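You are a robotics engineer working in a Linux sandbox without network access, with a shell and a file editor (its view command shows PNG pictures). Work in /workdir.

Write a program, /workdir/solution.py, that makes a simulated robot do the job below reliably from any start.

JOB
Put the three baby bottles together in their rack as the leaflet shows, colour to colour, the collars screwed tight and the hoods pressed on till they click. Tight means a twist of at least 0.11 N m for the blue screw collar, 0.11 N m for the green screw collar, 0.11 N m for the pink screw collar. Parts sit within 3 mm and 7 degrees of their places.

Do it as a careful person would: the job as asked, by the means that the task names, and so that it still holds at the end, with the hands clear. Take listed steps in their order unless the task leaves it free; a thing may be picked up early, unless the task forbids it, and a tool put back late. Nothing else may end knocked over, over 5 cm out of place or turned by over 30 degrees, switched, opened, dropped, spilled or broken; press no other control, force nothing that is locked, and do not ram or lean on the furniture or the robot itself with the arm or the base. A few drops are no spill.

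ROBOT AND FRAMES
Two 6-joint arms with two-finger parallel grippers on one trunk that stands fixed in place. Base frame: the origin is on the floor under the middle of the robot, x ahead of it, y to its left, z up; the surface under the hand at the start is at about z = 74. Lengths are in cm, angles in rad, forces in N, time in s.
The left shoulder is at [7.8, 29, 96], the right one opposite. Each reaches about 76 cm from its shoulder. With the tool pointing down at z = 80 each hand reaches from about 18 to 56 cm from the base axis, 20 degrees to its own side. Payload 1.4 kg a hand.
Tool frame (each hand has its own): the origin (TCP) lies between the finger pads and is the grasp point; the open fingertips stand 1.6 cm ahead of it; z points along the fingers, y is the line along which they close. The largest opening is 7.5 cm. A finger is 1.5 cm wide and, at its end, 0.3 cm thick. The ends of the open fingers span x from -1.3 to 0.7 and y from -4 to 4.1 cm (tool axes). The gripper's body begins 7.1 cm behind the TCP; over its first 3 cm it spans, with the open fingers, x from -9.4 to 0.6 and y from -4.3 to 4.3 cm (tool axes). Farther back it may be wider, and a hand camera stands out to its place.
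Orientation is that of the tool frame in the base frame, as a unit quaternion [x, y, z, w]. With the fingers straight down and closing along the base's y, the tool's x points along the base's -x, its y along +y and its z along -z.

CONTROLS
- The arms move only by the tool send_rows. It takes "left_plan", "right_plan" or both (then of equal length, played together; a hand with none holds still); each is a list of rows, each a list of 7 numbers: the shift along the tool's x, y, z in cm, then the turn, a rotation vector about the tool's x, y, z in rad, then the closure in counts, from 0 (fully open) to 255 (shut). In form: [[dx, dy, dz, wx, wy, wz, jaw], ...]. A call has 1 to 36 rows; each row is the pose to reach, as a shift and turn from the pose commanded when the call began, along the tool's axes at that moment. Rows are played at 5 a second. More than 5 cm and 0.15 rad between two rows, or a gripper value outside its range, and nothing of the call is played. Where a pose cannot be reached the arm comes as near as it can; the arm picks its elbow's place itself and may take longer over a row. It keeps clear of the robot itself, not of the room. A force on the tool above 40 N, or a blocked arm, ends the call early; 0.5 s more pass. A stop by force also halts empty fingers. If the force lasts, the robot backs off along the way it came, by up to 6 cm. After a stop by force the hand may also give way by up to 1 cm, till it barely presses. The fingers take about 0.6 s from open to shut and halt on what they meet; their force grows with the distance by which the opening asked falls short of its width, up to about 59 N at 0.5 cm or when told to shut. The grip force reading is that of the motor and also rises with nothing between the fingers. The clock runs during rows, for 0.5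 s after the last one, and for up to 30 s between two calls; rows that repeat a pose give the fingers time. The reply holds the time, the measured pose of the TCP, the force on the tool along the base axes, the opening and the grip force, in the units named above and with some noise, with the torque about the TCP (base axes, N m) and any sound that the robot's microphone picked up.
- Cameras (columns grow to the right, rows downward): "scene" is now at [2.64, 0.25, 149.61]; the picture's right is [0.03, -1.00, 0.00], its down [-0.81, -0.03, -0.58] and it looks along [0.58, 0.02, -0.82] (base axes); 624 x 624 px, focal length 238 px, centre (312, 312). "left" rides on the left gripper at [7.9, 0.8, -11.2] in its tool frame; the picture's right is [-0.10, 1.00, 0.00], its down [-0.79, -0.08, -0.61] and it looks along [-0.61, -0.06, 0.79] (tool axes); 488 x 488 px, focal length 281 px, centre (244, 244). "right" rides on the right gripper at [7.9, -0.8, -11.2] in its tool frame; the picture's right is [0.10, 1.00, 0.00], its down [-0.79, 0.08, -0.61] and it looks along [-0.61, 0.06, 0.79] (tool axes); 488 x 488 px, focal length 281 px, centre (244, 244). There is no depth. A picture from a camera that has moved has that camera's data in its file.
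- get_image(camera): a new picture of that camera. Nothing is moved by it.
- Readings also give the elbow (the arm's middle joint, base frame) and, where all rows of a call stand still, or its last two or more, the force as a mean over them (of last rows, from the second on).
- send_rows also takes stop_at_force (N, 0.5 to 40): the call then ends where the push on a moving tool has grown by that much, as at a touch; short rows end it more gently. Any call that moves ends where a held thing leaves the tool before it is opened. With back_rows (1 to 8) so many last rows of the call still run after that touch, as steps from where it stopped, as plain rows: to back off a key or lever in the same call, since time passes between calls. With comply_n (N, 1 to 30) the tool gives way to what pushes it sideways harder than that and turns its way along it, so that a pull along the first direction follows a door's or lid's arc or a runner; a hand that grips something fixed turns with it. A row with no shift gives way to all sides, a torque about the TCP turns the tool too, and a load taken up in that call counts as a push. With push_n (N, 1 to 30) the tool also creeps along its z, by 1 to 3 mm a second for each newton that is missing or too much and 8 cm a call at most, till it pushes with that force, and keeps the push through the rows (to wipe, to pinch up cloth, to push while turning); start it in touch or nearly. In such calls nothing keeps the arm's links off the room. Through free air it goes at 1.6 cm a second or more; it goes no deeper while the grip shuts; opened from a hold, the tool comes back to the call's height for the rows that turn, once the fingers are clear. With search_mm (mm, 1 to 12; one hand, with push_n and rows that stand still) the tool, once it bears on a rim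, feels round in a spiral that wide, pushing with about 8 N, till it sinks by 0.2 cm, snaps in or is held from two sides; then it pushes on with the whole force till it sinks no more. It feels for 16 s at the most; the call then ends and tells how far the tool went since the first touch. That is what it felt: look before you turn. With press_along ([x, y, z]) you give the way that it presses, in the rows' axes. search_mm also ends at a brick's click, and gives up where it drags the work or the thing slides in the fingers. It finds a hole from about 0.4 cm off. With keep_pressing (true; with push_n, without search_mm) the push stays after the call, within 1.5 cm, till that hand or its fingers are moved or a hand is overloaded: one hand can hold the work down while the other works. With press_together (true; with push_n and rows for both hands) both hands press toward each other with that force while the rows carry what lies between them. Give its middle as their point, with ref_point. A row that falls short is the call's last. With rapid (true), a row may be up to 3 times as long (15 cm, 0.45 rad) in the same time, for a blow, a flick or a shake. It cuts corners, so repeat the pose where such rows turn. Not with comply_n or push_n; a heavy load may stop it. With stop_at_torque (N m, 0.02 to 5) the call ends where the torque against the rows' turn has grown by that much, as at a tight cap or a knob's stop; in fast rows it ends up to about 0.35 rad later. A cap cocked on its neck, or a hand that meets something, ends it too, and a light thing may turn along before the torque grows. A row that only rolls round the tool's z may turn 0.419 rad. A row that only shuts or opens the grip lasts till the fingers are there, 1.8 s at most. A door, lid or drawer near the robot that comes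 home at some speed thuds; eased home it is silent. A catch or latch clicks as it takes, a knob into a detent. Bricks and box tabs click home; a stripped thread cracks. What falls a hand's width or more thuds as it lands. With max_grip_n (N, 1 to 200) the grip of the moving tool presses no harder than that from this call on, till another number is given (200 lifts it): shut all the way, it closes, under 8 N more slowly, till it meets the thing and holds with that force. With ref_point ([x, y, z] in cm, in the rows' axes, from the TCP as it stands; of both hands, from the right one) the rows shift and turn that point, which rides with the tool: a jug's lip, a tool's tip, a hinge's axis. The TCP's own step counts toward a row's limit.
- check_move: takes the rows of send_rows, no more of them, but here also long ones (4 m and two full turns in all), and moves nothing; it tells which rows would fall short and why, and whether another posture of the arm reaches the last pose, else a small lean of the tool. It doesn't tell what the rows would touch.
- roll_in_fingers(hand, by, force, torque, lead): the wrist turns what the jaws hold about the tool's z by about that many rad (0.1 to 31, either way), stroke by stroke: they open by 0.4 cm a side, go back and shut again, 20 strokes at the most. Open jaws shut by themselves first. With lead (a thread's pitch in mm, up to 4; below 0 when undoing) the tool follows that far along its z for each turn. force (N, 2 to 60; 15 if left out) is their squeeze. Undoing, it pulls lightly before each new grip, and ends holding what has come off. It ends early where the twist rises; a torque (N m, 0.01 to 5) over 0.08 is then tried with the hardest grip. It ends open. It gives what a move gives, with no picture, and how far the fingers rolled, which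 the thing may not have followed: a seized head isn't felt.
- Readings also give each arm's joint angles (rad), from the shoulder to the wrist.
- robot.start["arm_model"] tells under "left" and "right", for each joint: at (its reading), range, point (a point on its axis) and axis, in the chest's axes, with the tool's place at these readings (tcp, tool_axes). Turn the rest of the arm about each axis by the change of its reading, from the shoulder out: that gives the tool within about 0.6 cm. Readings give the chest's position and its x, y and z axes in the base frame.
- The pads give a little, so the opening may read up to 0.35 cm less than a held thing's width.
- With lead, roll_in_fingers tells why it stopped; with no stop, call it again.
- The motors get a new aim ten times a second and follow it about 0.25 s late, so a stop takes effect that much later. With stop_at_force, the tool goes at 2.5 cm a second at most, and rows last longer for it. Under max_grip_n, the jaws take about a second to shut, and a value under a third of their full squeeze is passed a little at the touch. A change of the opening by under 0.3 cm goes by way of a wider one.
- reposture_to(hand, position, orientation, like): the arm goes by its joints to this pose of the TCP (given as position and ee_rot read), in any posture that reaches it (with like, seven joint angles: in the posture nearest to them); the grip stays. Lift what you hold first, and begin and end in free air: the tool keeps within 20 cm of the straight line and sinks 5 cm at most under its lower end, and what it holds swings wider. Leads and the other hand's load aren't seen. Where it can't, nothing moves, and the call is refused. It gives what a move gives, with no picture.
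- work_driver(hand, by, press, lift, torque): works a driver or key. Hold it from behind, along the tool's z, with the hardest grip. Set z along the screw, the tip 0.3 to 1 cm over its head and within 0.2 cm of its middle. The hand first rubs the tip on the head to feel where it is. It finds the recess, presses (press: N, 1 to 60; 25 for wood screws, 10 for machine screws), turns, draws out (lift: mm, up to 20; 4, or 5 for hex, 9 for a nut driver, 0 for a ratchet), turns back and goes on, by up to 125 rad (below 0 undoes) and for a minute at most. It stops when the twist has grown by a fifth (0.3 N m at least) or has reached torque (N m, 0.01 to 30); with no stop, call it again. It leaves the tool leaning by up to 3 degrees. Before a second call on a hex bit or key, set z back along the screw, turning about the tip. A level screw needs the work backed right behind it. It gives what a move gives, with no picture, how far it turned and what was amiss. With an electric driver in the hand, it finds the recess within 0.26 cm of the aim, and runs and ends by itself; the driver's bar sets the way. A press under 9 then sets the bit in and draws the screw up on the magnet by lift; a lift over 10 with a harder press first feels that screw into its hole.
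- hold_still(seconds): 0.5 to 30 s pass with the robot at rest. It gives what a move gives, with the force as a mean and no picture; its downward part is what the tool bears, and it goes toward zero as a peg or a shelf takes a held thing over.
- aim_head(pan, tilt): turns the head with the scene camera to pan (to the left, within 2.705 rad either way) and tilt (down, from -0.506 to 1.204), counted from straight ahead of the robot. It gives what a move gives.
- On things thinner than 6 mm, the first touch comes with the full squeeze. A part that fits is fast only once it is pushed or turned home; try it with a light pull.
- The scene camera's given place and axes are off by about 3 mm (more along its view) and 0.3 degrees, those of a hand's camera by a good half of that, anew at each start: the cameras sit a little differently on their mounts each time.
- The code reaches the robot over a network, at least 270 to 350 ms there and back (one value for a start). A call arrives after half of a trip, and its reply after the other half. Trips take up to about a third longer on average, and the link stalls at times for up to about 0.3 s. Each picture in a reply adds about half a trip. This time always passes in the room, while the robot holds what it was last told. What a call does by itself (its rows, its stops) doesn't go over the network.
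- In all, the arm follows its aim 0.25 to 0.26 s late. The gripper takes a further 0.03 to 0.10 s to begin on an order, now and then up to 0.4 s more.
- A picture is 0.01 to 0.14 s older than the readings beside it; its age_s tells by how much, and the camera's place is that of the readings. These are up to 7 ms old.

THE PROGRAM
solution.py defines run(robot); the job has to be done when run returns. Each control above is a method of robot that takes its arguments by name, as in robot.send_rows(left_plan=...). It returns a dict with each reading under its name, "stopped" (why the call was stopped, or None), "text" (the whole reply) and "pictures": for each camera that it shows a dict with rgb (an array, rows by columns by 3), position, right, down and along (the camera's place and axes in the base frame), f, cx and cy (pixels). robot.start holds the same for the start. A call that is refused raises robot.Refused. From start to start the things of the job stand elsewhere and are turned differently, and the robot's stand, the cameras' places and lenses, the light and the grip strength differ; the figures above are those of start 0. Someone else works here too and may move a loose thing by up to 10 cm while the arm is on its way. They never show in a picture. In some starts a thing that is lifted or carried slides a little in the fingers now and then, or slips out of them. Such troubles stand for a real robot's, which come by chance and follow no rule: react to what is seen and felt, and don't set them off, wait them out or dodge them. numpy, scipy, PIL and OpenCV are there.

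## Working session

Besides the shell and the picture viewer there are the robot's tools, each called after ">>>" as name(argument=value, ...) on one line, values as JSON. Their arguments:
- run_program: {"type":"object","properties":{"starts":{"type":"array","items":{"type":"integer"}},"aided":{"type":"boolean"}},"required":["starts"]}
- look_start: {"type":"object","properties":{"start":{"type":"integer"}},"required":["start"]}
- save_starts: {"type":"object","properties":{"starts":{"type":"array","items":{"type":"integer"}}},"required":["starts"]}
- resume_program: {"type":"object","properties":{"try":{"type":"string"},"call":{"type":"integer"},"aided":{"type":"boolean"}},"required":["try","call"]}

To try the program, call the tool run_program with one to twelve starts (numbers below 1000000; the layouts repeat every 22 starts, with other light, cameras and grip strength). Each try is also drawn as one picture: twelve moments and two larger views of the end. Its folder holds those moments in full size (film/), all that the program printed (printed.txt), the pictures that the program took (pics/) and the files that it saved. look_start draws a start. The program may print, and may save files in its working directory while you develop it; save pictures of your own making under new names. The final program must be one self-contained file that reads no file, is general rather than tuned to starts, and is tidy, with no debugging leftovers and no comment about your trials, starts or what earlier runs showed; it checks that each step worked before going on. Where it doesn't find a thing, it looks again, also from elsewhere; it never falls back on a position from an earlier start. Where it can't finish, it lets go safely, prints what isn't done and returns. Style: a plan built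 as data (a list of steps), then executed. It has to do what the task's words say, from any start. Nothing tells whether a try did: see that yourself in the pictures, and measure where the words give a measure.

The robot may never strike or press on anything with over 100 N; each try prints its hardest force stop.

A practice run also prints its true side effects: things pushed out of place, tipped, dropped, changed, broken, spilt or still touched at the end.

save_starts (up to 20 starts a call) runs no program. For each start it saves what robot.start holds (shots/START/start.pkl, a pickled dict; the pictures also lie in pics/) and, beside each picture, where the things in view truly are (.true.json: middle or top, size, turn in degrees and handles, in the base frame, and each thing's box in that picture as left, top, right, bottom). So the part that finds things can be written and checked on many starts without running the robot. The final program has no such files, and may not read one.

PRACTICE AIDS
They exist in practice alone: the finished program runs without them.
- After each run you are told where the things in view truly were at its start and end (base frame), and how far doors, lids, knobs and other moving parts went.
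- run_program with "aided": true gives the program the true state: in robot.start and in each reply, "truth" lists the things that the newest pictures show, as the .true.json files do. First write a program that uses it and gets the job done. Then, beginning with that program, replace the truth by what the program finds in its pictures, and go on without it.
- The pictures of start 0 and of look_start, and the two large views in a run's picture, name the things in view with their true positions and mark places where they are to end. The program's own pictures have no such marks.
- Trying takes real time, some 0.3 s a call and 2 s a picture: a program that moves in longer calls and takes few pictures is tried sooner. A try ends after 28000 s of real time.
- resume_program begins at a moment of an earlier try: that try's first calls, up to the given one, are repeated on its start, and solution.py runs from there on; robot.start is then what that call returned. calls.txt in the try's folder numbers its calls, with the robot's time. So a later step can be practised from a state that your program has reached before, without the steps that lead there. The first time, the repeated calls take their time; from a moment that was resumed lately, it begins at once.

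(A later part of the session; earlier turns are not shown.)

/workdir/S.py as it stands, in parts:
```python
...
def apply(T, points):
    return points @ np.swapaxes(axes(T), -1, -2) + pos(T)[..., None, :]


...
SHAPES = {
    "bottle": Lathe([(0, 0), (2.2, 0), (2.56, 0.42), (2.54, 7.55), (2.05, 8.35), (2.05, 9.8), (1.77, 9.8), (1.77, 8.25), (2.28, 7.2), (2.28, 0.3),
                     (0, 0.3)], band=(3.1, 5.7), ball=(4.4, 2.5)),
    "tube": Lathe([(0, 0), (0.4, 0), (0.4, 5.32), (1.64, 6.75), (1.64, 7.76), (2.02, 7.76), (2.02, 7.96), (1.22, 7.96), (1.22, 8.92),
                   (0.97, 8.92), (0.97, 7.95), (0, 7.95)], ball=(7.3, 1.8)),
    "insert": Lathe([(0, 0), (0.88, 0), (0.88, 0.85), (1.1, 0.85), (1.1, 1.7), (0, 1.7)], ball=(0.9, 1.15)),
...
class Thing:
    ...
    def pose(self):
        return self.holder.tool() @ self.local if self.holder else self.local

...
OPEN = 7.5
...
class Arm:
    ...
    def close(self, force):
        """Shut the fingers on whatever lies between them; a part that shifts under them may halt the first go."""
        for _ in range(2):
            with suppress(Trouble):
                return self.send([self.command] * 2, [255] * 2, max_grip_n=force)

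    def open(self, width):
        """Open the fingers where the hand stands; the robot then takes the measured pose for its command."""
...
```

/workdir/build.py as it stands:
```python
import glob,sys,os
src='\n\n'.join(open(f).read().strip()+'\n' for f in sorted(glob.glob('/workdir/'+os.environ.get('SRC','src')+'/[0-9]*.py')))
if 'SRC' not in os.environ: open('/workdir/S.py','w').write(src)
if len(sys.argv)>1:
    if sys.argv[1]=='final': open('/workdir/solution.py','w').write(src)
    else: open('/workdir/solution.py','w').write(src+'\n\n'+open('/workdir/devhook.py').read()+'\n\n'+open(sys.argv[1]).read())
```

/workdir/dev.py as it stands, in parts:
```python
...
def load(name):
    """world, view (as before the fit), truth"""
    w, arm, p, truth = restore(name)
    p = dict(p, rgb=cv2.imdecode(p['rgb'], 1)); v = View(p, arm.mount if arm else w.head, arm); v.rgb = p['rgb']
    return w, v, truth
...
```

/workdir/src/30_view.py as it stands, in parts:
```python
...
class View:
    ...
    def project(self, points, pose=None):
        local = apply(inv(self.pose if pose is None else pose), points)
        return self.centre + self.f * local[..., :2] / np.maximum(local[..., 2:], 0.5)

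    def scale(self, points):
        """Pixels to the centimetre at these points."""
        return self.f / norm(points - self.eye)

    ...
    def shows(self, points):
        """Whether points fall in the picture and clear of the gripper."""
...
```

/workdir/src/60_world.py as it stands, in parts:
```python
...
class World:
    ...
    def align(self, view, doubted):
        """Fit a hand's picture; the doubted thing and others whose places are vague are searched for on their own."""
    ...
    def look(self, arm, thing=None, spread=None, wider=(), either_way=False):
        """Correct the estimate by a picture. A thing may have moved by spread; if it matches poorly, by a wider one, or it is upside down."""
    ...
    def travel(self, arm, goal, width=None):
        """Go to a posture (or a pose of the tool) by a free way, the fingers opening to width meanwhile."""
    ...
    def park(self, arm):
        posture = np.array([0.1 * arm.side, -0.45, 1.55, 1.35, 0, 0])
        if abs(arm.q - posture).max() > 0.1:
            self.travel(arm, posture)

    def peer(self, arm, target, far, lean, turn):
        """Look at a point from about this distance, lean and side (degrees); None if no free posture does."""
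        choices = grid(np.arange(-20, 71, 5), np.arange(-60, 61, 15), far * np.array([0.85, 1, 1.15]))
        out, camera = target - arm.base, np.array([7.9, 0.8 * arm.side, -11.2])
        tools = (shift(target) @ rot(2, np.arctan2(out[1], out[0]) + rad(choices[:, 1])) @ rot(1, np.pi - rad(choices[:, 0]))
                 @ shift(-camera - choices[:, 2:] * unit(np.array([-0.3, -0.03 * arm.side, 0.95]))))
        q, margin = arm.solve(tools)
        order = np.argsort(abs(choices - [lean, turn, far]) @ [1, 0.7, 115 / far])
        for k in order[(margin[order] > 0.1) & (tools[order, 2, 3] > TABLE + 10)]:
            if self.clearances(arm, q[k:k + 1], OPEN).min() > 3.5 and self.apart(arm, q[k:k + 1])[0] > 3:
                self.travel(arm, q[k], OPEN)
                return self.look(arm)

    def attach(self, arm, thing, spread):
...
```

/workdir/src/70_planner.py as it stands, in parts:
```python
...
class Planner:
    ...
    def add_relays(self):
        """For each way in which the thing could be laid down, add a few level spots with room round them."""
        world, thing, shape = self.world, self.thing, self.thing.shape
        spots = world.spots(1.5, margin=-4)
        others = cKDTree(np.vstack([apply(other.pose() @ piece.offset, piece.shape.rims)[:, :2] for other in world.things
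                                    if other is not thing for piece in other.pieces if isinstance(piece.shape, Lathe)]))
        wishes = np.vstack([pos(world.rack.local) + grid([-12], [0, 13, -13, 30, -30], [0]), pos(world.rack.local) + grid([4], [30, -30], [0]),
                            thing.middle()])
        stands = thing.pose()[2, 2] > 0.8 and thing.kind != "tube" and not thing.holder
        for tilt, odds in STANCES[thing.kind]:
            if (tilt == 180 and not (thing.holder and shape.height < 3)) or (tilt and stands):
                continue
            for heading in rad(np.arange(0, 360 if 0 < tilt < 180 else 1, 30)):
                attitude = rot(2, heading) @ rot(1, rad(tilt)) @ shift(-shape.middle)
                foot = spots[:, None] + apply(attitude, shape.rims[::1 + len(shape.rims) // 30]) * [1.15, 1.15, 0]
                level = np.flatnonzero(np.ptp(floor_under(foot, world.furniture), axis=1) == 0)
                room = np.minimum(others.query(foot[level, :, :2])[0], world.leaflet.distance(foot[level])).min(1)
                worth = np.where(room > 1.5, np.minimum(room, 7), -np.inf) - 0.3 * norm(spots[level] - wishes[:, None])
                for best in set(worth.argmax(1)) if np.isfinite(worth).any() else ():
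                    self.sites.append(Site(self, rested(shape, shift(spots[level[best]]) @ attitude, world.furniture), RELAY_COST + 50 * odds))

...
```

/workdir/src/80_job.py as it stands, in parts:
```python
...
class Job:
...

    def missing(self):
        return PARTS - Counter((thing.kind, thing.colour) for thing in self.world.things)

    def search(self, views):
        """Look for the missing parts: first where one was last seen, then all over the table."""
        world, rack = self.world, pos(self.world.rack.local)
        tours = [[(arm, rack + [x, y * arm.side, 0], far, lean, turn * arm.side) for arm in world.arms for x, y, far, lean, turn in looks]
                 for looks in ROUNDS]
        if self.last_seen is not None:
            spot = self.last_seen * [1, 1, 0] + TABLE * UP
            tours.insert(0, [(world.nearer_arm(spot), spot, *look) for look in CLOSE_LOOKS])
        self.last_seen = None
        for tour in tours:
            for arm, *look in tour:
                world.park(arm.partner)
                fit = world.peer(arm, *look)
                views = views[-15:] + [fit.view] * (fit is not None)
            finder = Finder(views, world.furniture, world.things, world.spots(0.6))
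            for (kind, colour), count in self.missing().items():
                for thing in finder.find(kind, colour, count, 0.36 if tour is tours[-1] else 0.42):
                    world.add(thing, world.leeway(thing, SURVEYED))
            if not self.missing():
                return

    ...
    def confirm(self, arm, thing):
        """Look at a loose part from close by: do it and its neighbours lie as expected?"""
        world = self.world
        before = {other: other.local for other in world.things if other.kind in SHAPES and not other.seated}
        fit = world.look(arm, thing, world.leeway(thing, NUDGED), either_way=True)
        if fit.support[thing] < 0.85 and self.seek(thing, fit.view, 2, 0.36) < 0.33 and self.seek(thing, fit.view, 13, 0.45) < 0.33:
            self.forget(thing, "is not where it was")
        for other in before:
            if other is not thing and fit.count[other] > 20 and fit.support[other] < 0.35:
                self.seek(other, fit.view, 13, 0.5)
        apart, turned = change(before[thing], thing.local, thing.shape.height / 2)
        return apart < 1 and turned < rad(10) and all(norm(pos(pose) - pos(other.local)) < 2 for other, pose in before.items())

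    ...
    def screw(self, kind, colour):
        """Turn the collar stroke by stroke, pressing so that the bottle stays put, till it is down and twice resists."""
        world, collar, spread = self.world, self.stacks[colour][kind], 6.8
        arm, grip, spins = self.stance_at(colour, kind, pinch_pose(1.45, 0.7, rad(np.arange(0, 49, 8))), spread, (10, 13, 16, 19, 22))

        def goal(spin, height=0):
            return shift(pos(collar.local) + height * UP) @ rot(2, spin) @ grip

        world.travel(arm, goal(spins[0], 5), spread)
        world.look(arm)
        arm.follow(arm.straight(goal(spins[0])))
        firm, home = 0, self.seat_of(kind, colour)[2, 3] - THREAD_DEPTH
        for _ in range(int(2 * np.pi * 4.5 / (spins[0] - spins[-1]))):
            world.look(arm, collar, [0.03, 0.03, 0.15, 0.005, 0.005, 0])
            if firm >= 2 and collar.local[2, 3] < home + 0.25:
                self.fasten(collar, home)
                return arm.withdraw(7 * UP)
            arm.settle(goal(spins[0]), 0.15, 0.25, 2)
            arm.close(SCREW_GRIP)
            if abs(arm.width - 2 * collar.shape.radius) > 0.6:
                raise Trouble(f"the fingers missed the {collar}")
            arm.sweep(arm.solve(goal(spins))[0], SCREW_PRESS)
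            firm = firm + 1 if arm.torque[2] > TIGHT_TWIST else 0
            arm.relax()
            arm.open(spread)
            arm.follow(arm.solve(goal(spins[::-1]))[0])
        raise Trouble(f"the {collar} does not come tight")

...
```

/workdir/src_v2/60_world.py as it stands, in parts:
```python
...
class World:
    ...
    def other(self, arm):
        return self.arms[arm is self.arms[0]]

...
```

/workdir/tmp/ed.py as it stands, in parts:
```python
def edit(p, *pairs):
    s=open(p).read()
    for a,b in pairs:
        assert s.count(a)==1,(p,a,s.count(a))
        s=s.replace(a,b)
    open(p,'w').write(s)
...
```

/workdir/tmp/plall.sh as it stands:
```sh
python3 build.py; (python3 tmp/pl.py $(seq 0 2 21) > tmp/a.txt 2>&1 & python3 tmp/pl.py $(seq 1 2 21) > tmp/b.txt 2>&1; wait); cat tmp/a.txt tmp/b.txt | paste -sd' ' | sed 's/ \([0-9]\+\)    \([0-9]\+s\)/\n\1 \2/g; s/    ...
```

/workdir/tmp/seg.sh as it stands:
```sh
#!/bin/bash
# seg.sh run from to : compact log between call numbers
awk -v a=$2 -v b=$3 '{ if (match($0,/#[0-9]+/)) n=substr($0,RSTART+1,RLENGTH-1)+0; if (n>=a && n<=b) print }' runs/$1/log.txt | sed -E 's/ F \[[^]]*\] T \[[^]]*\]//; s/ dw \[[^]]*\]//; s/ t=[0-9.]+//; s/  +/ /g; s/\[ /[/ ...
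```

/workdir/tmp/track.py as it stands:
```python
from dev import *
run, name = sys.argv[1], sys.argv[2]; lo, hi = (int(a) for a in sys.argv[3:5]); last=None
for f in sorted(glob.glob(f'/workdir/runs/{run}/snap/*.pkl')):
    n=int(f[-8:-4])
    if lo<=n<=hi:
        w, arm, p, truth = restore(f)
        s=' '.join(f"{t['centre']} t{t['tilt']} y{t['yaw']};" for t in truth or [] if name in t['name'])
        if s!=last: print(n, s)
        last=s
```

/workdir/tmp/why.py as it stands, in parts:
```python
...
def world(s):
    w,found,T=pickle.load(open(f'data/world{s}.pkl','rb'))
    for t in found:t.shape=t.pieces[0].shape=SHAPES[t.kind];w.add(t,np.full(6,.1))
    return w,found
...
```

```bash
cd /workdir; sed -n 845,947p runs/034_start63/log.txt | grep -E "LOOK|stance| [0-9]+r at" | awk '/LOOK/ {print $1,$3,$(NF-8),$(NF-7),$(NF-6),$(NF-5),$(NF-4),$(NF-3),$(NF-2),$(NF-1),$NF} /stance/ {print} / [12][0-9]r at/ { if (match($0,/T \[[^]]*\]/)) print $1, substr($0,RSTART,RLENGTH), $NF}' | cut -c1-120 | paste -sd'|' | fold -w 2000 | head -5; cd tmp; python3 track.py 034_start63 "blue screw" 500 780 | paste -sd' ' | cut -c1-900; bash seg.sh 034_start22 30 37 2>/dev/null; cd ..; bash tmp/seg.sh 034_start22 28 37 170
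```

```text
#614 T [-0.03 -0.12  0.12] 6.98|   stance left lean 24 [ 45. -90.]|#615 T [-0.04  0.17 -0.08] 6.75|#616 q=0.72 0. ]/0d s0.87n173 ERR [ 0.54 0.46 -0.02] t0/0|#618 q=0.71 0.01 -0.01]/0d s0.87n190 ERR [ 0.53 0.47 -0.02] t0/0|#621 T [-0.13 -0.35  0.06] 5.04|#625 T [-0.1  -0.02 -0.1 ] 6.75|#626 q=0.69 0.01 -0.02 -0.03]/0d s0.86n191 ERR [0.44 0.45 0.04] t0/0|#630 T [-0.08 -0.32  0.07] 4.9|#634 T [-0.12  0.01 -0.06] 6.69|#635 q=0.68 0.01 -0.01 -0.09]/0d s0.85n188 ERR [0.35 0.34 0.06] t0/0|#638 T [-0.14 -0.3   0.04] 5.03|#642 T [-0.11 -0.03 -0.07] 6.72|#643 q=0.62 collar:[-0.01 0.02 0.06]/0d s0.74n184 ERR [0.23 0.16 0.21] t0/0|#648 T [-0.13 -0.27  0.08] 4.98|#652 T [-0.1  -0.01 -0.03] 6.79|#653 q=0.59 0.02 -0.12]/0d s0.77n185 ERR [0.22 0.19 0.2 ] t0/0|#657 T [-0.16 -0.13  0.07] 4.91|#661 T [-0.11  0.   -0.11] 6.7|#662 q=0.70 0.02 -0.03 -0.14]/0d s0.78n182 ERR [0.24 0.26 0.16] t0/0|#667 T [-0.16 -0.35  0.43] 5.02|#671 T [-0.09  0.01 -0.07] 6.73|#672 q=0.73 collar:[-0.02 0.02 -0.09]/0d s0.83n184 ERR [0.33 0.29 0.16] t0/0|#677 T [-0.14 -0.4   0.36] 4.91|#681 T [-0.09  0.01 -0.09] 6.67|#682 q=0.70 collar:[-0. 0.02 0.02]/0d s0.80n182 ERR [0.22 0.21 0.19] t0/0|#687 T [-0.1  -0.07  0.39] 4.91|#691 T [-0.1  -0.01 -0.08] 6.82|#692 q=0.65 0.01 0.01 -0.01]/0d s0.81n187 ERR [0.13 0.22 0.18] t0/0|#697 T [-0.17 -0.04  0.41] 4.91|#701 T [-0.11 -0.03 -0.13] 6.7|#702 q=0.64 -0.01 -0. ]/0d s0.78n184 ERR [0.15 0.31 0.18] t0/0|#707 T [-0.13 -0.33  0.41] 4.94|#711 T [-0.13  0.   -0.05] 6.79|#712 q=0.65 0.02 0. ]/0d s0.86n185 ERR [0.16 0.22 0.18] t0/0|#717 T [-0.06 -0.39  0.42] 4.89|#721 T [-0.11 -0.01 -0.08] 6.77|#722 q=0.71 collar:[-0. 0.02 -0.02]/0d s0.90n183 ERR [0.15 0.25 0.16] t0/0|#727 T [-0.05 -0.09  0.37] 5.01|#731 T [-0.15  0.   -0.09] 6.71|   stance left lean 24 [ 45. -90.]|#735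 q=0.70 collar:[-0.02 -0.02 0.02]/0d s0.78n158 ERR [0.23 0.32 0.18] t0/0|#737 q=0.74 collar:[-0.02 0.01 -0.06]/0d s0.83n186 ERR [0.21 0.33 0.12] t0/0|#742 T [-0.17 -0.32  0.33] 5.01|#746 T [-0.11 -0.02 -0.07] 6
.74|#747 q=0.72 0.01 -0. 0.03]/0d s0.87n186 ERR [0.12 0.33 0.14] t0/0|#750 T [-0.11 -0.39  0.45] 4.87|#754 T [-0.11 -0.02 -0.07] 6.77|#755 q=0.71 collar:[-0. 0.01 0.04]/0d s0.86n188 ERR [0.12 0.25 0.18] t0/0|#760 T [-0.07  0.    0.32] 5.0|#764 T [-0.07 -0.01 -0.08] 6.67|#765 q=0.69 0.03 -0.03 -0.04]/0d s0.80n184 ERR [0.05 0.32 0.14] t0/0|#768 T [-0.09 -0.43  0.42] 5.02|#772 T [-0.1   0.   -0.07] 6.71|#773 q=0.74 0. 0.01 -0.02]/0d s0.88n183 ERR [0.15 0.33 0.12] t0/0
504 [51.5, 12.6, 87.3] t2 y-74.0; 507 [51.2, 12.2, 87.4] t1 y-73.0; 511 [51.0, 12.1, 85.5] t1 y-73.0; 515 [51.1, 11.9, 85.4] t0 y-73.0; 608 [51.1, 11.8, 85.4] t0 y-73.0; 626 [51.2, 11.8, 85.3] t0 y152.0; 635 [51.3, 11.9, 85.2] t0 y18.0; 643 [51.4, 12.1, 85.1] t0 y-110.0; 653 [51.4, 12.1, 85.0] t0 y116.0; 662 [51.4, 12.0, 84.9] t0 y-15.0; 672 [51.3, 12.0, 84.8] t0 y-147.0; 682 [51.4, 12.1, 84.8] t0 y81.0; 692 [51.5, 12.1, 84.8] t0 y-41.0; 702 [51.5, 12.0, 84.8] t0 y-160.0; 712 [51.5, 12.1, 84.8] t0 y78.0; 722 [51.5, 12.1, 84.8] t0 y-42.0; 735 [51.4, 12.0, 84.8] t0 y-169.0; 747 [51.5, 12.0, 84.8] t0 y58.0; 755 [51.5, 12.1, 84.8] t0 y-72.0; 765 [51.6, 12.0, 84.8] t0 y161.0; 773 [51.5, 12.0, 84.8] t0 y29.0;
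 #28 r 9r at [27.27 -32.29 115.93] miss [-0.09 0.13 0.56] dq [8 -12 -8 -5 7 12] w 7.51
 #29 l 10r at [30.24 28.47 81.46] miss [-0.07 -0.08 -0.06] dq [-3 4 -1 2 -1 -6] w 5.87
 second guess FLIP tube 0.30 -> kept
 #30 LOOK q=0.67 n=599 l dp [0.4 -0.27 0.26] tube:[0. 0. 0.]/0d s0.30n148 tube:[-0.09 -0.08 -0.7]/9d s0.99n95 
 seek tube r2 -> 0.12 [26.78 28.7 75.55] t82
 seek tube r13 -> 0.12 [26.78 28.7 75.55] t82
TROUBLE secure tube None the tube is not where it was
attempt:1990 < secure:1754 < put_aside:1744 < pick:1772 < confirm:1686 < forget:1665
STEP free_hands #30 cpu=31
 #31 l 6r at [30.6 28.09 86.78] miss [0.04 -0.01 -0.01] dq [-1 0 -1 -1 -1 -1] w 5.87
STEP secure tube None #31 cpu=31
STEP seat bottle blue #31 cpu=31
 #32 l 4r at [22.71 29.14 95.06] miss [0.09 -0.04 0.14] dq [1 -7 -2 -1 3 1] w 7.42
 #33 LOOK q=0.84 n=412 l dp [-0.04 -0.19 -0.37] 
 #34 l 6r at [23.18 27.01 91.11] miss [0.15 0.05 0.18] dq [2 -1 -7 2 -1 7] w 7.42
 #35 LOOK q=0.82 n=449 l dp [0.19 -0.02 -0.3] 
 #36 !! left hand out of reach, approached as far as the arm can: row 4 (row 4: the arm would meet the robot's body; short by 0.6 cm and 0.14 rad)
TROUBLE seat bottle blue the left arm was stopped: out of reach
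attempt:1990 < seat:1728 < part_for:1717 < search:1651 < peer:1320 < travel:1303 < follow:2069 < follow:1022 < send:991
STEP free_hands #36 cpu=31
 #37 l 6r at [22.67 28.21 96.24] miss [-0.2 0.11 0.25] dq [1 -9 -5 12 0 18] w 7.42
STEP seat bottle blue #37 cpu=31
PICK blue bottle [48.64 47.07 78.9] t0 left lean 18 w5.10 d0 final True fall 0.00 rest [51.09 6.99 74.8] t0
```

```bash
cd /workdir; python3 - <<'E'
from tmp.ed import *
edit('src/80_job.py',("collar.local[2, 3] < home + 0.25:","collar.local[2, 3] < home + 0.05 + 0.1 * min(firm, 5):"))
edit('src/60_world.py',("""                self.travel(arm, q[k], OPEN)
                return self.look(arm)
""","""                with suppress(Trouble):
                    self.travel(arm, q[k], OPEN)
                return self.look(arm)
"""),("None if no free posture does","None if no free posture does that"))
E
grep -E "^(STEP|PICK|SET_|TROUBLE|FOUND)|!!" runs/034_start29/log.txt | sed -E 's/  +/ /g; s/\[ /[/g' | cut -c1-170 | sed -n 1,75p
```

```text
STEP survey #0 t=0 cpu=0
FOUND blue collar[46 -46]t9 green collar[80 -45]t0 pink collar[35 -20]t6 blue hood[55 -25]t0 green hood[39 -30]t0 pink hood[32 -39]t2 insert[44 17]t1 insert[32 -1]t0 inse
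STEP secure tube None #27 t=44.7 cpu=25
STEP seat bottle blue #27 t=44.7 cpu=25
PICK blue bottle [47.09 35.78 79.7 ] t0 left lean 18 w5.10 d0 final True fall 0.00 rest [51.79 7.49 74.8 ] t0
SET_IN blue bottle [47.08 35.72 83.65] t2 left lean 16 w4.98 d0 final True fall 0.00 rest [51.8 7.49 74.8 ] t0
STEP seat bottle green #60 t=119.7 cpu=30
PICK green bottle [72.21 37.03 76.56] t90 left lean 132 w5.08 d1.5 final False fall 0.05 rest [31.46 39.68 77.1 ] t90
SET_DOWN green bottle [71.81 36.89 80. ] t93 left lean 133 w4.98 d1.5 final False fall 0.05 rest [36.37 10.38 76.56] t90
PICK green bottle [38.82 6.14 76.56] t90 right lean -48 w5.10 d0 final True fall 0.00 rest [51.82 -1.83 74.8 ] t0
SET_IN green bottle [39.2 6.27 80.59] t90 right lean -48 w4.96 d0 final True fall 0.00 rest [51.78 -1.84 74.8 ] t0
STEP seat bottle pink #106 t=211.0 cpu=43
PICK pink bottle [52.78 18.44 79.73] t2 left lean 42 w5.10 d0 final True fall 0.00 rest [51.81 -11.14 74.8 ] t0
SET_IN pink bottle [52.49 18.57 83.43] t0 left lean 44 w5.06 d0 final True fall 0.00 rest [51.79 -11.17 74.8 ] t0
STEP seat tube blue #176 t=311.3 cpu=50
PICK tube [34.24 23.17 75.89] t76 left lean 72 w4.02 d0 final True fall 1.00 rest [51.73 7.45 76.77] t0
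SET_IN tube [34.77 23.1 80.02] t71 left lean 72 w3.84 d0 final True fall 1.10 rest [51.73 7.45 76.77] t0
STEP seat tube green #202 t=356.2 cpu=53
PICK tube [59.99 15.19 75.65] t84 left lean 114 w4.02 d0.6 final False fall 0.05 rest [35.72 37.57 75.23] t79
SET_DOWN tube [59.88 14.96 79.84] t85 left lean 114 w3.86 d0.6 final False fall 0.05 rest [35.71 37.56 75.23] t79
PICK tube [40.08 37.56 76.12] t79 left lean 72 w4.02 d0 final True fall 1.10 rest [51.82 -1.74 76.78] t0
SET_IN tube [39.91 37.32 79.9 ] t78 left lean 72 w3.88 d0 final True fall 1.40 rest [51.82 -1.73 76.78] t0
STEP seat tube pink #244 t=432.4 cpu=63
PICK tube [38.25 3.69 75.32] t78 left lean 72 w4.02 d0 final True fall 1.10 rest [51.82 -11.11 76.79] t0
TROUBLE seat tube pink the tube is not where it was
STEP free_hands #247 t=440.4 cpu=67
STEP seat tube pink #248 t=446.3 cpu=67
FOUND blue collar[46 -46]t15 green collar[80 -45]t0 pink collar[35 -20]t10 blue hood[55 -25]t0 green hood[39 -30]t0 pink hood[32 -39]t1 insert[44 17]t1 insert[32 -1]t0 in
TROUBLE seat tube pink no tube was found for the pink bottle
STEP free_hands #297 t=543.0 cpu=86
STEP seat tube pink #298 t=550.5 cpu=86
FOUND blue collar[46 -46]t15 green collar[80 -45]t0 pink collar[35 -20]t10 blue hood[55 -25]t0 green hood[39 -30]t0 pink hood[32 -39]t1 insert[44 17]t1 insert[32 -1]t0 in
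TROUBLE seat tube pink no tube was found for the pink bottle
STEP free_hands #342 t=636.0 cpu=102
STEP seat tube pink #343 t=643.5 cpu=102
FOUND blue collar[46 -46]t15 green collar[80 -45]t0 pink collar[35 -20]t11 blue hood[55 -25]t0 green hood[39 -30]t0 pink hood[32 -39]t1 insert[44 17]t1 insert[32 -1]t0 in
TROUBLE seat tube pink no tube was found for the pink bottle
STEP free_hands #387 t=728.3 cpu=116
STEP seat tube pink #388 t=735.2 cpu=116
FOUND blue collar[46 -46]t15 green collar[80 -45]t0 pink collar[35 -20]t11 blue hood[55 -25]t0 green hood[39 -30]t0 pink hood[32 -39]t1 insert[44 17]t1 insert[32 -1]t0 in
TROUBLE seat tube pink no tube was found for the pink bottle
STEP free_hands #432 t=818.1 cpu=129
STEP seat tube pink #433 t=825.1 cpu=129
FOUND blue collar[46 -46]t15 green collar[80 -45]t0 pink collar[35 -20]t11 blue hood[55 -25]t0 green hood[39 -30]t0 pink hood[32 -39]t1 insert[44 17]t1 insert[32 -1]t0 in
TROUBLE seat tube pink no tube was found for the pink bottle
STEP free_hands #477 t=909.3 cpu=142
STEP seat insert blue #478 t=916.1 cpu=142
PICK insert [44.32 16.73 75.69] t1 left lean 24 w2.22 d0 final True fall 0.00 rest [51.77 7.38 84.87] t0
SET_IN insert [44.31 16.76 79.75] t1 left lean 24 w2.24 d0 final True fall 0.00 rest [51.77 7.38 84.87] t0
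STEP seat insert green #503 t=955.2 cpu=145
PICK insert [31.94 -1.18 74.84] t0 right lean 24 w2.22 d0 final True fall 0.00 rest [51.83 -1.84 84.88] t0
PICK insert [30.74 -1.61 74.84] t0 right lean 24 w2.22 d0 final True fall 0.00 rest [51.82 -1.84 84.88] t0
TROUBLE seat insert green the fingers missed the insert
STEP free_hands #517 t=984.5 cpu=147
STEP seat insert green #518 t=986.7 cpu=147
PICK insert [30.71 -1.64 74.84] t0 right lean 24 w2.22 d0 final True fall 0.00 rest [51.82 -1.84 84.88] t0
TROUBLE seat insert green the fingers missed the insert
STEP free_hands #529 t=1007.1 cpu=148
STEP seat insert green #530 t=1009.3 cpu=148
PICK insert [30.22 -1.59 74.84] t0 right lean 24 w2.22 d0 final True fall 0.00 rest [51.82 -1.84 84.88] t0
TROUBLE seat insert green the fingers missed the insert
STEP free_hands #541 t=1029.6 cpu=149
STEP seat insert green #542 t=1031.8 cpu=149
PICK insert [30.04 -1.25 74.84] t0 right lean 24 w2.22 d0 final True fall 0.00 rest [51.82 -1.84 84.88] t0
 #548 t=1040.6 !! heard: thud
TROUBLE seat insert green the fingers missed the insert
STEP free_hands #553 t=1048.6 cpu=150
STEP seat insert green #554 t=1050.9 cpu=150
PICK insert [29.88 -0.99 74.84] t1 right lean 24 w2.22 d0 final True fall 0.00 rest [51.82 -1.84 84.88] t0
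TROUBLE seat insert green the insert is not where it was
STEP free_hands #557 t=1054.0 cpu=152
STEP seat insert green #558 t=1058.9 cpu=152
FOUND blue collar[46 -46]t15 green collar[80 -45]t1 pink collar[35 -20]t11 blue hood[55 -25]t1 green hood[39 -30]t1 pink hood[32 -39]t1 insert[63 45]t180 teat[39 -5]t0 te
PICK insert [62.74 45.31 74.87] t180 left lean 156 w1.80 d1.5 final False fall 0.05 rest [39.49 10.13 75.02] t85
SET_DOWN insert [62.56 45.23 78.76] t179 left lean 156 w1.79 d1.5 final False fall 0.05 rest [39.32 19.55 75.82] t85
```

```bash
cd /workdir/tmp; python3 track.py 034_start29 "tube" 20 300 | grep -oE "^[0-9]+|\[(2[0-9]|3[0-9])\.[0-9], -?[0-9]\.[0-9], [0-9.]+\] t[0-9]+" | paste -sd' ' | sed -E 's/( [0-9]+)+ ([0-9]+ \[)/ \2/g' | cut -c1-1200; python3 track.py 034_start29 "green baby" 60 110 | paste -sd' ' | cut -c1-700; cd ..; bash tmp/seg.sh 034_start29 72 86 220;  bash tmp/seg.sh 034_start29 244 248 220
```

```text
21 [37.3, 3.5, 75.3] t78 73 [37.8, 3.3, 75.3] t78 81 [34.8, -1.2, 75.3] t78 83 [34.4, -0.4, 76.3] t95 89 [31.6, -3.5, 75.3] t78 117 [31.6, -3.5, 75.3] t78 187 [31.6, -3.5, 75.3] t78 189 [31.6, -3.5, 75.3] t78 191 [31.6, -3.5, 75.3] t78 193 [31.6, -3.5, 75.3] t78 198 [31.6, -3.5, 75.3] t78 202 [31.6, -3.5, 75.3] t78 213 [31.6, -3.5, 75.3] t78 215 [31.6, -3.5, 75.3] t78 222 [31.6, -3.5, 75.3] t78 228 [31.6, -3.5, 75.3] t78 230 [31.6, -3.5, 75.3] t78 232 [31.6, -3.5, 75.3] t78 234 [31.6, -3.5, 75.3] t78 240 [31.6, -3.5, 75.3] t78 244 [31.6, -3.5, 75.3] t78
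60 [71.6, 36.4, 76.5] t90 y-85.0; 71 [71.2, 36.3, 79.9] t91 y-84.0; 73 [38.1, 6.4, 80.5] t88 y-150.0; 81 [38.8, 5.8, 76.6] t90 y-150.0; 83 [38.7, 5.8, 76.5] t90 y-149.0; 89 [38.7, 5.9, 80.4] t90 y-149.0; 91 [50.9, -1.8, 83.7] t2 y-8.0; 93 [50.7, -2.2, 82.0] t2 y-9.0; 97 [51.6, -2.0, 82.6] t1 y-10.0; 101 [51.2, -2.1, 80.9] t2 y-10.0; 106 [51.3, -2.2, 79.7] t0 y-8.0;
 #72 l 16r at [37.47 8.78 80.6] miss [0.01 0.27 -0.14] dq [7 2 4 0 4 12] w 4.88
 second guess green bottle 0.56 -> 0.87 TAKEN
 #73 LOOK q=0.87 n=577 l dp [-0.24 0.14 -0.02] green bottle:[0.25 0. -0.17]/1d s0.87n93 pink collar:[0.22 0.21 -0.07]/2d s0.95n41 tube:[0.34 -0.15 -0.01]/3d s0.85n78 ERR [0.34 0.4 -0.11] t91/88
 #74 l 8r at [37.81 8.13 77.02] miss [0.23 -0.11 0.19] dq [0 -2 2 -15 -2 -4] w 4.88
 #77 l 6r at [37.94 8.03 82.39] miss [0.15 -0.08 0.07] dq [0 1 1 -10 0 0] w 6.81
PICK green bottle [38.82 6.14 76.56] t90 right lean -48 w5.10 d0 final True fall 0.00 rest [51.82 -1.83 74.8] t0
 #79 l 13r at [27.3 32.41 115.57] miss [-0.42 0.08 0.45] dq [11 -21 -1 1 8 6] w 6.81
 #80 r 19r at [40.8 2.48 82.59] miss [-0. -0.21 -0.13] dq [-3 4 -3 7 3 3] w 7.01
 second guess FLIP green bottle 0.64 -> kept
 #81 LOOK q=0.65 n=851 r dp [0.52 -0.34 -0.56] green bottle:[0.22 0.12 -0.]/1d s0.64n207 tube:[-0.22 0.33 0.25]/2d s0.86n28 ERR [0.32 0.51 -0.04] t90/90
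 seek green bottle r2 -> 0.40 [39.12 6.31 76.56] t90
 seek tube r13 -> 0.01 [38.25 3.66 75.32] t78
 #82 r 7r at [39.98 5.04 78.9] miss [-0.24 0.56 0.99] dq [0 -12 -6 8 -39 14] w 7.01
 #83 LOOK q=0.60 n=807 r dp [0. -0.09 -0.17] green bottle:[0. -0.05 -0.]/0d s0.48n244 ERR [0.43 0.46 0.06] t90/90
 #84 r 6r at [40.86 6.24 77.87] miss [0.85 1.44 1.09] dq [2 -10 -9 -50 -36 1] w 6.97
 #85 r 2r at [40.71 6.03 77.87] miss [0.72 1.21 1.02] dq [0 -5 -19 -28 -35 -1] w 6.97
 #86 r 2r at [40.66 5.95 77.87] miss [0.67 1.13 1.04] dq [0 -12 -7 -35 -33 -1] w 6.97
 #244 LOOK q=0.80 n=616 l dp [0.02 0.04 -0.11] tube:[-0.05 -0.03 0.03]/0d s0.99n91 ERR [0.6 0.42 -0.04] t0/0
 sits True tube [-0.03 -0.04 0.03] t0.4
STEP seat tube pink #244 cpu=63
PICK tube [38.25 3.69 75.32] t78 left lean 72 w4.02 d0 final True fall 1.10 rest [51.82 -11.11 76.79] t0
 #246 l 23r at [39.2 7.29 81.19] miss [-0.06 0.14 -0.29] dq [-1 9 -4 7 -7 -6] w 5.87
 second guess arm 0.54 -> kept
 second guess FLIP tube 0.00 -> kept
 #247 LOOK q=0.54 n=546 l dp [-0.04 0.18 -0.17] tube:[-0. 0. 0.]/0d s0.00n148 
 seek tube r2 -> 0.01 [38.25 3.69 75.32] t78
 seek tube r13 -> 0.01 [38.25 3.69 75.32] t78
TROUBLE seat tube pink the tube is not where it was
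attempt:1990 < seat:1732 < pick:1772 < confirm:1686 < forget:1665
STEP free_hands #247 cpu=67
 #248 l 6r at [39.13 7.44 86.39] miss [0.03 -0.04 0.22] dq [0 -6 0 0 2 1] w 5.87
STEP seat tube pink #248 cpu=67
```

```bash
cd /workdir; python3 - <<'E'
from tmp.ed import *
edit('src/70_planner.py',("apply(other.pose() @ piece.offset, piece.shape.rims)[:, :2]","apply(other.pose() @ piece.offset, piece.shape.skin)[:, :2]"),
("shape.rims[::1 + len(shape.rims) // 30]) * [1.15, 1.15, 0]","shape.skin[::1 + len(shape.skin) // 70]) * [1.15, 1.15, 0]"))
E
python3 build.py; cd tmp; ns=$(ls ../runs/034_start29/snap/*.pkl | sed 's/.*snap\/0*//; s/.pkl//' | awk '$1>248 && $1<=297' | paste -sd,); echo $ns; python3 - $ns <<'E'
from dev import *
print({k:(len(s.skin),len(s.rims)) for k,s in SHAPES.items()})
ims=[]
for n in sys.argv[1].split(','):
    w,v,T=load(f'/workdir/runs/034_start29/snap/{int(n):04d}.pkl'); w.align(v,None); c=np.array([32,-3.2,75.3])
    p=v.project(c[None])[0]
    if (p>0).all() and (p<488).all():
        h=9*v.scale(c);k=130/h
        im=cv2.warpAffine(v.rgb[...,::-1].copy(),np.array([[k,0,130-k*p[0]],[0,k,130-k*p[1]]]),(260,260),flags=cv2.INTER_CUBIC); cv2.putText(im,f'{n} {v.shows(c[None])[0]}',(5,15),0,.5,(0,0,255)); ims.append(im)
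while len(ims)%4:ims.append(0*ims[0])
cv2.imwrite('m.png',np.vstack([np.hstack(ims[i:i+4]) for i in range(0,len(ims),4)]))
E
```

```text
250,252,254,256,258,260,262,264,267,269,271,273,275,278,280,282,284,286,289,291,293,295,297
{'bottle': (139, 96), 'tube': (46, 58), 'insert': (19, 25), 'teat': (48, 54), 'collar': (44, 110), 'hood': (72, 76)}
```

View /workdir/tmp/m.png

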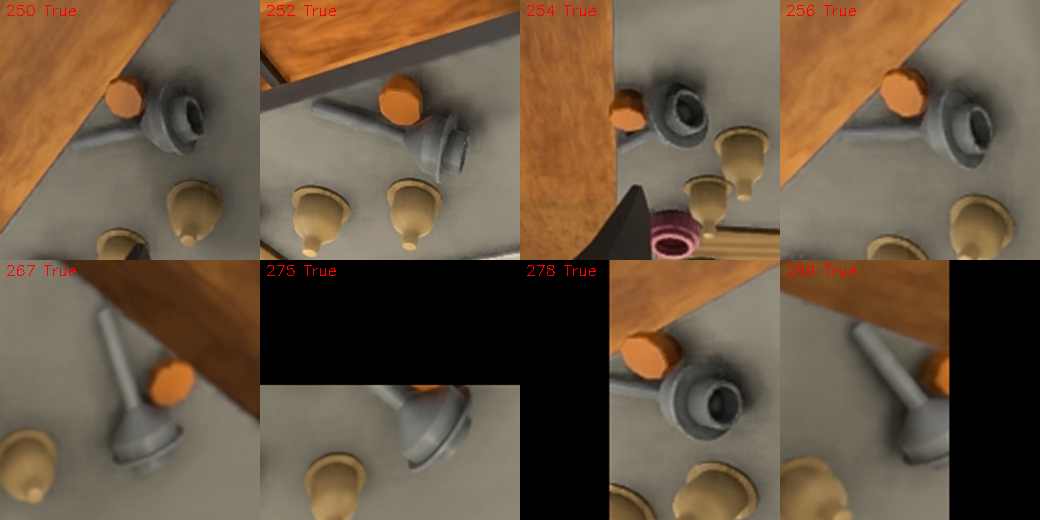

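```bash
cd /workdir; python3 - <<'E'
from tmp.ed import *
edit('src/80_job.py',("""            for arm, *look in tour:
                world.park(arm.partner)
                fit = world.peer(arm, *look)
                views = views[-15:] + [fit.view] * (fit is not None)
""","""            expected, found = Counter(), Counter()
            for arm, *look in tour:
                world.park(arm.partner)
                if fit := world.peer(arm, *look):
                    views = views[-15:] + [fit.view]
                    expected.update(fit.count)
                    found.update({thing: count * fit.support[thing] for thing, count in fit.count.items()})
            for thing in self.loose():
                if expected[thing] > 25 and found[thing] < 0.4 * expected[thing]:
                    world.things.remove(thing)
"""),
('''    def missing(self):''','''    def loose(self):
        return [thing for thing in self.world.things if thing.kind in SHAPES and not thing.seated and not thing.holder]

    def missing(self):'''),
('''"""Look for the missing parts: first where one was last seen, then all over the table."""''','''"""Look for the parts that are missing or turn out to have moved: first where one was last seen, then all over the table."""'''),
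("for other in world.things if other.kind in SHAPES and not other.seated}","for other in self.loose()}"))
E
python3 build.py; timeout 500 bash tmp/plall.sh 2>&1 | cut -c1-420 | head -30
```

```text
0 | 7s | pink hood[ 75 -56]t0>p 12/11.2 [r63d4 r18] 0s
2 7s | green hood[ 79 -35]t0>g 14/13.6 [r60d4 r30] 0s
4 10s | tube[30 25]t85>g 8/5.4 [l-84 l72f1.1] 3s
6 14s | tube[22 25]t85>b inf/9.4 [l-96d0.6 r72f1.1] 4s
8 6s
10 14s | tube[26 21]t81>g inf/6.7 [l-96d0.6 l72f1.1] 4s
12 11s | blue bottle[72 21]t91>b inf/7.2 [l138d1.5 r63] 2s | tube[69 10]t78>p inf/10.9 [l-72d2.5 r78f1.0] 3s
14 8s
16 6s
18 6s | green hood[ 81 -21]t0>g inf/inf [] 0s
20 8s | pink bottle[72 38]t90>p inf/7.0 [l138 r72] 2s
1 5s | NONE tube
3 10s | tube[35 29]t79>b inf/7.3 [l-78d1.5 r78f1.0] 3s
5 10s | tube[66 39]t79>g inf/8.6 [l-66d2.5 r72f1.1] 3s | green hood[ 76 -54]t0>g 13/12.3 [r63d4 r24] 0s
7 14s | green bottle[72 37]t90>g inf/7.4 [l138d1.5 l66] 2s | tube[60 15]t84>g 12/6.1 [l108 l72f1.1] 3s | insert[63 45]t177>g inf/13.9 [l156d1.5 l84] 3s | green collar[ 79 -45]t0>g inf/inf [] 1s
9 11s | tube[ 61 -13]t79>p 10/8.8 [r-66d2.5 l72f1.1] 3s
11 12s | blue bottle[67 19]t90>b inf/6.4 [l132 r66] 2s | insert[29 36]t180>p inf/12.1 [l156d1.5 l84] 3s
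13 14s | tube[42 29]t79>b inf/7.6 [l-78d1.5 r78f1.0] 3s | tube[59 14]t86>p inf/5.7 [l114 l72f1.1] 3s
15 13s | green bottle[72 28]t90>g inf/7.0 [l138 l66] 2s | tube[53 25]t79>g inf/7.5 [l-78d1.5 r78f1.0] 3s
17 10s | pink bottle[33 42]t91>p inf/5.0 [l96 l60] 2s
19 7s | blue hood[ 79 -39]t0>b 14/12.9 [r63d4 l18] 0s
21 12s | tube[52 20]t79>p inf/9.0 [l-78d1.5 r72f1.1] 4s
```

```bash
cd /workdir; python3 build.py tmp/none.py
```

```text
(no output)
```

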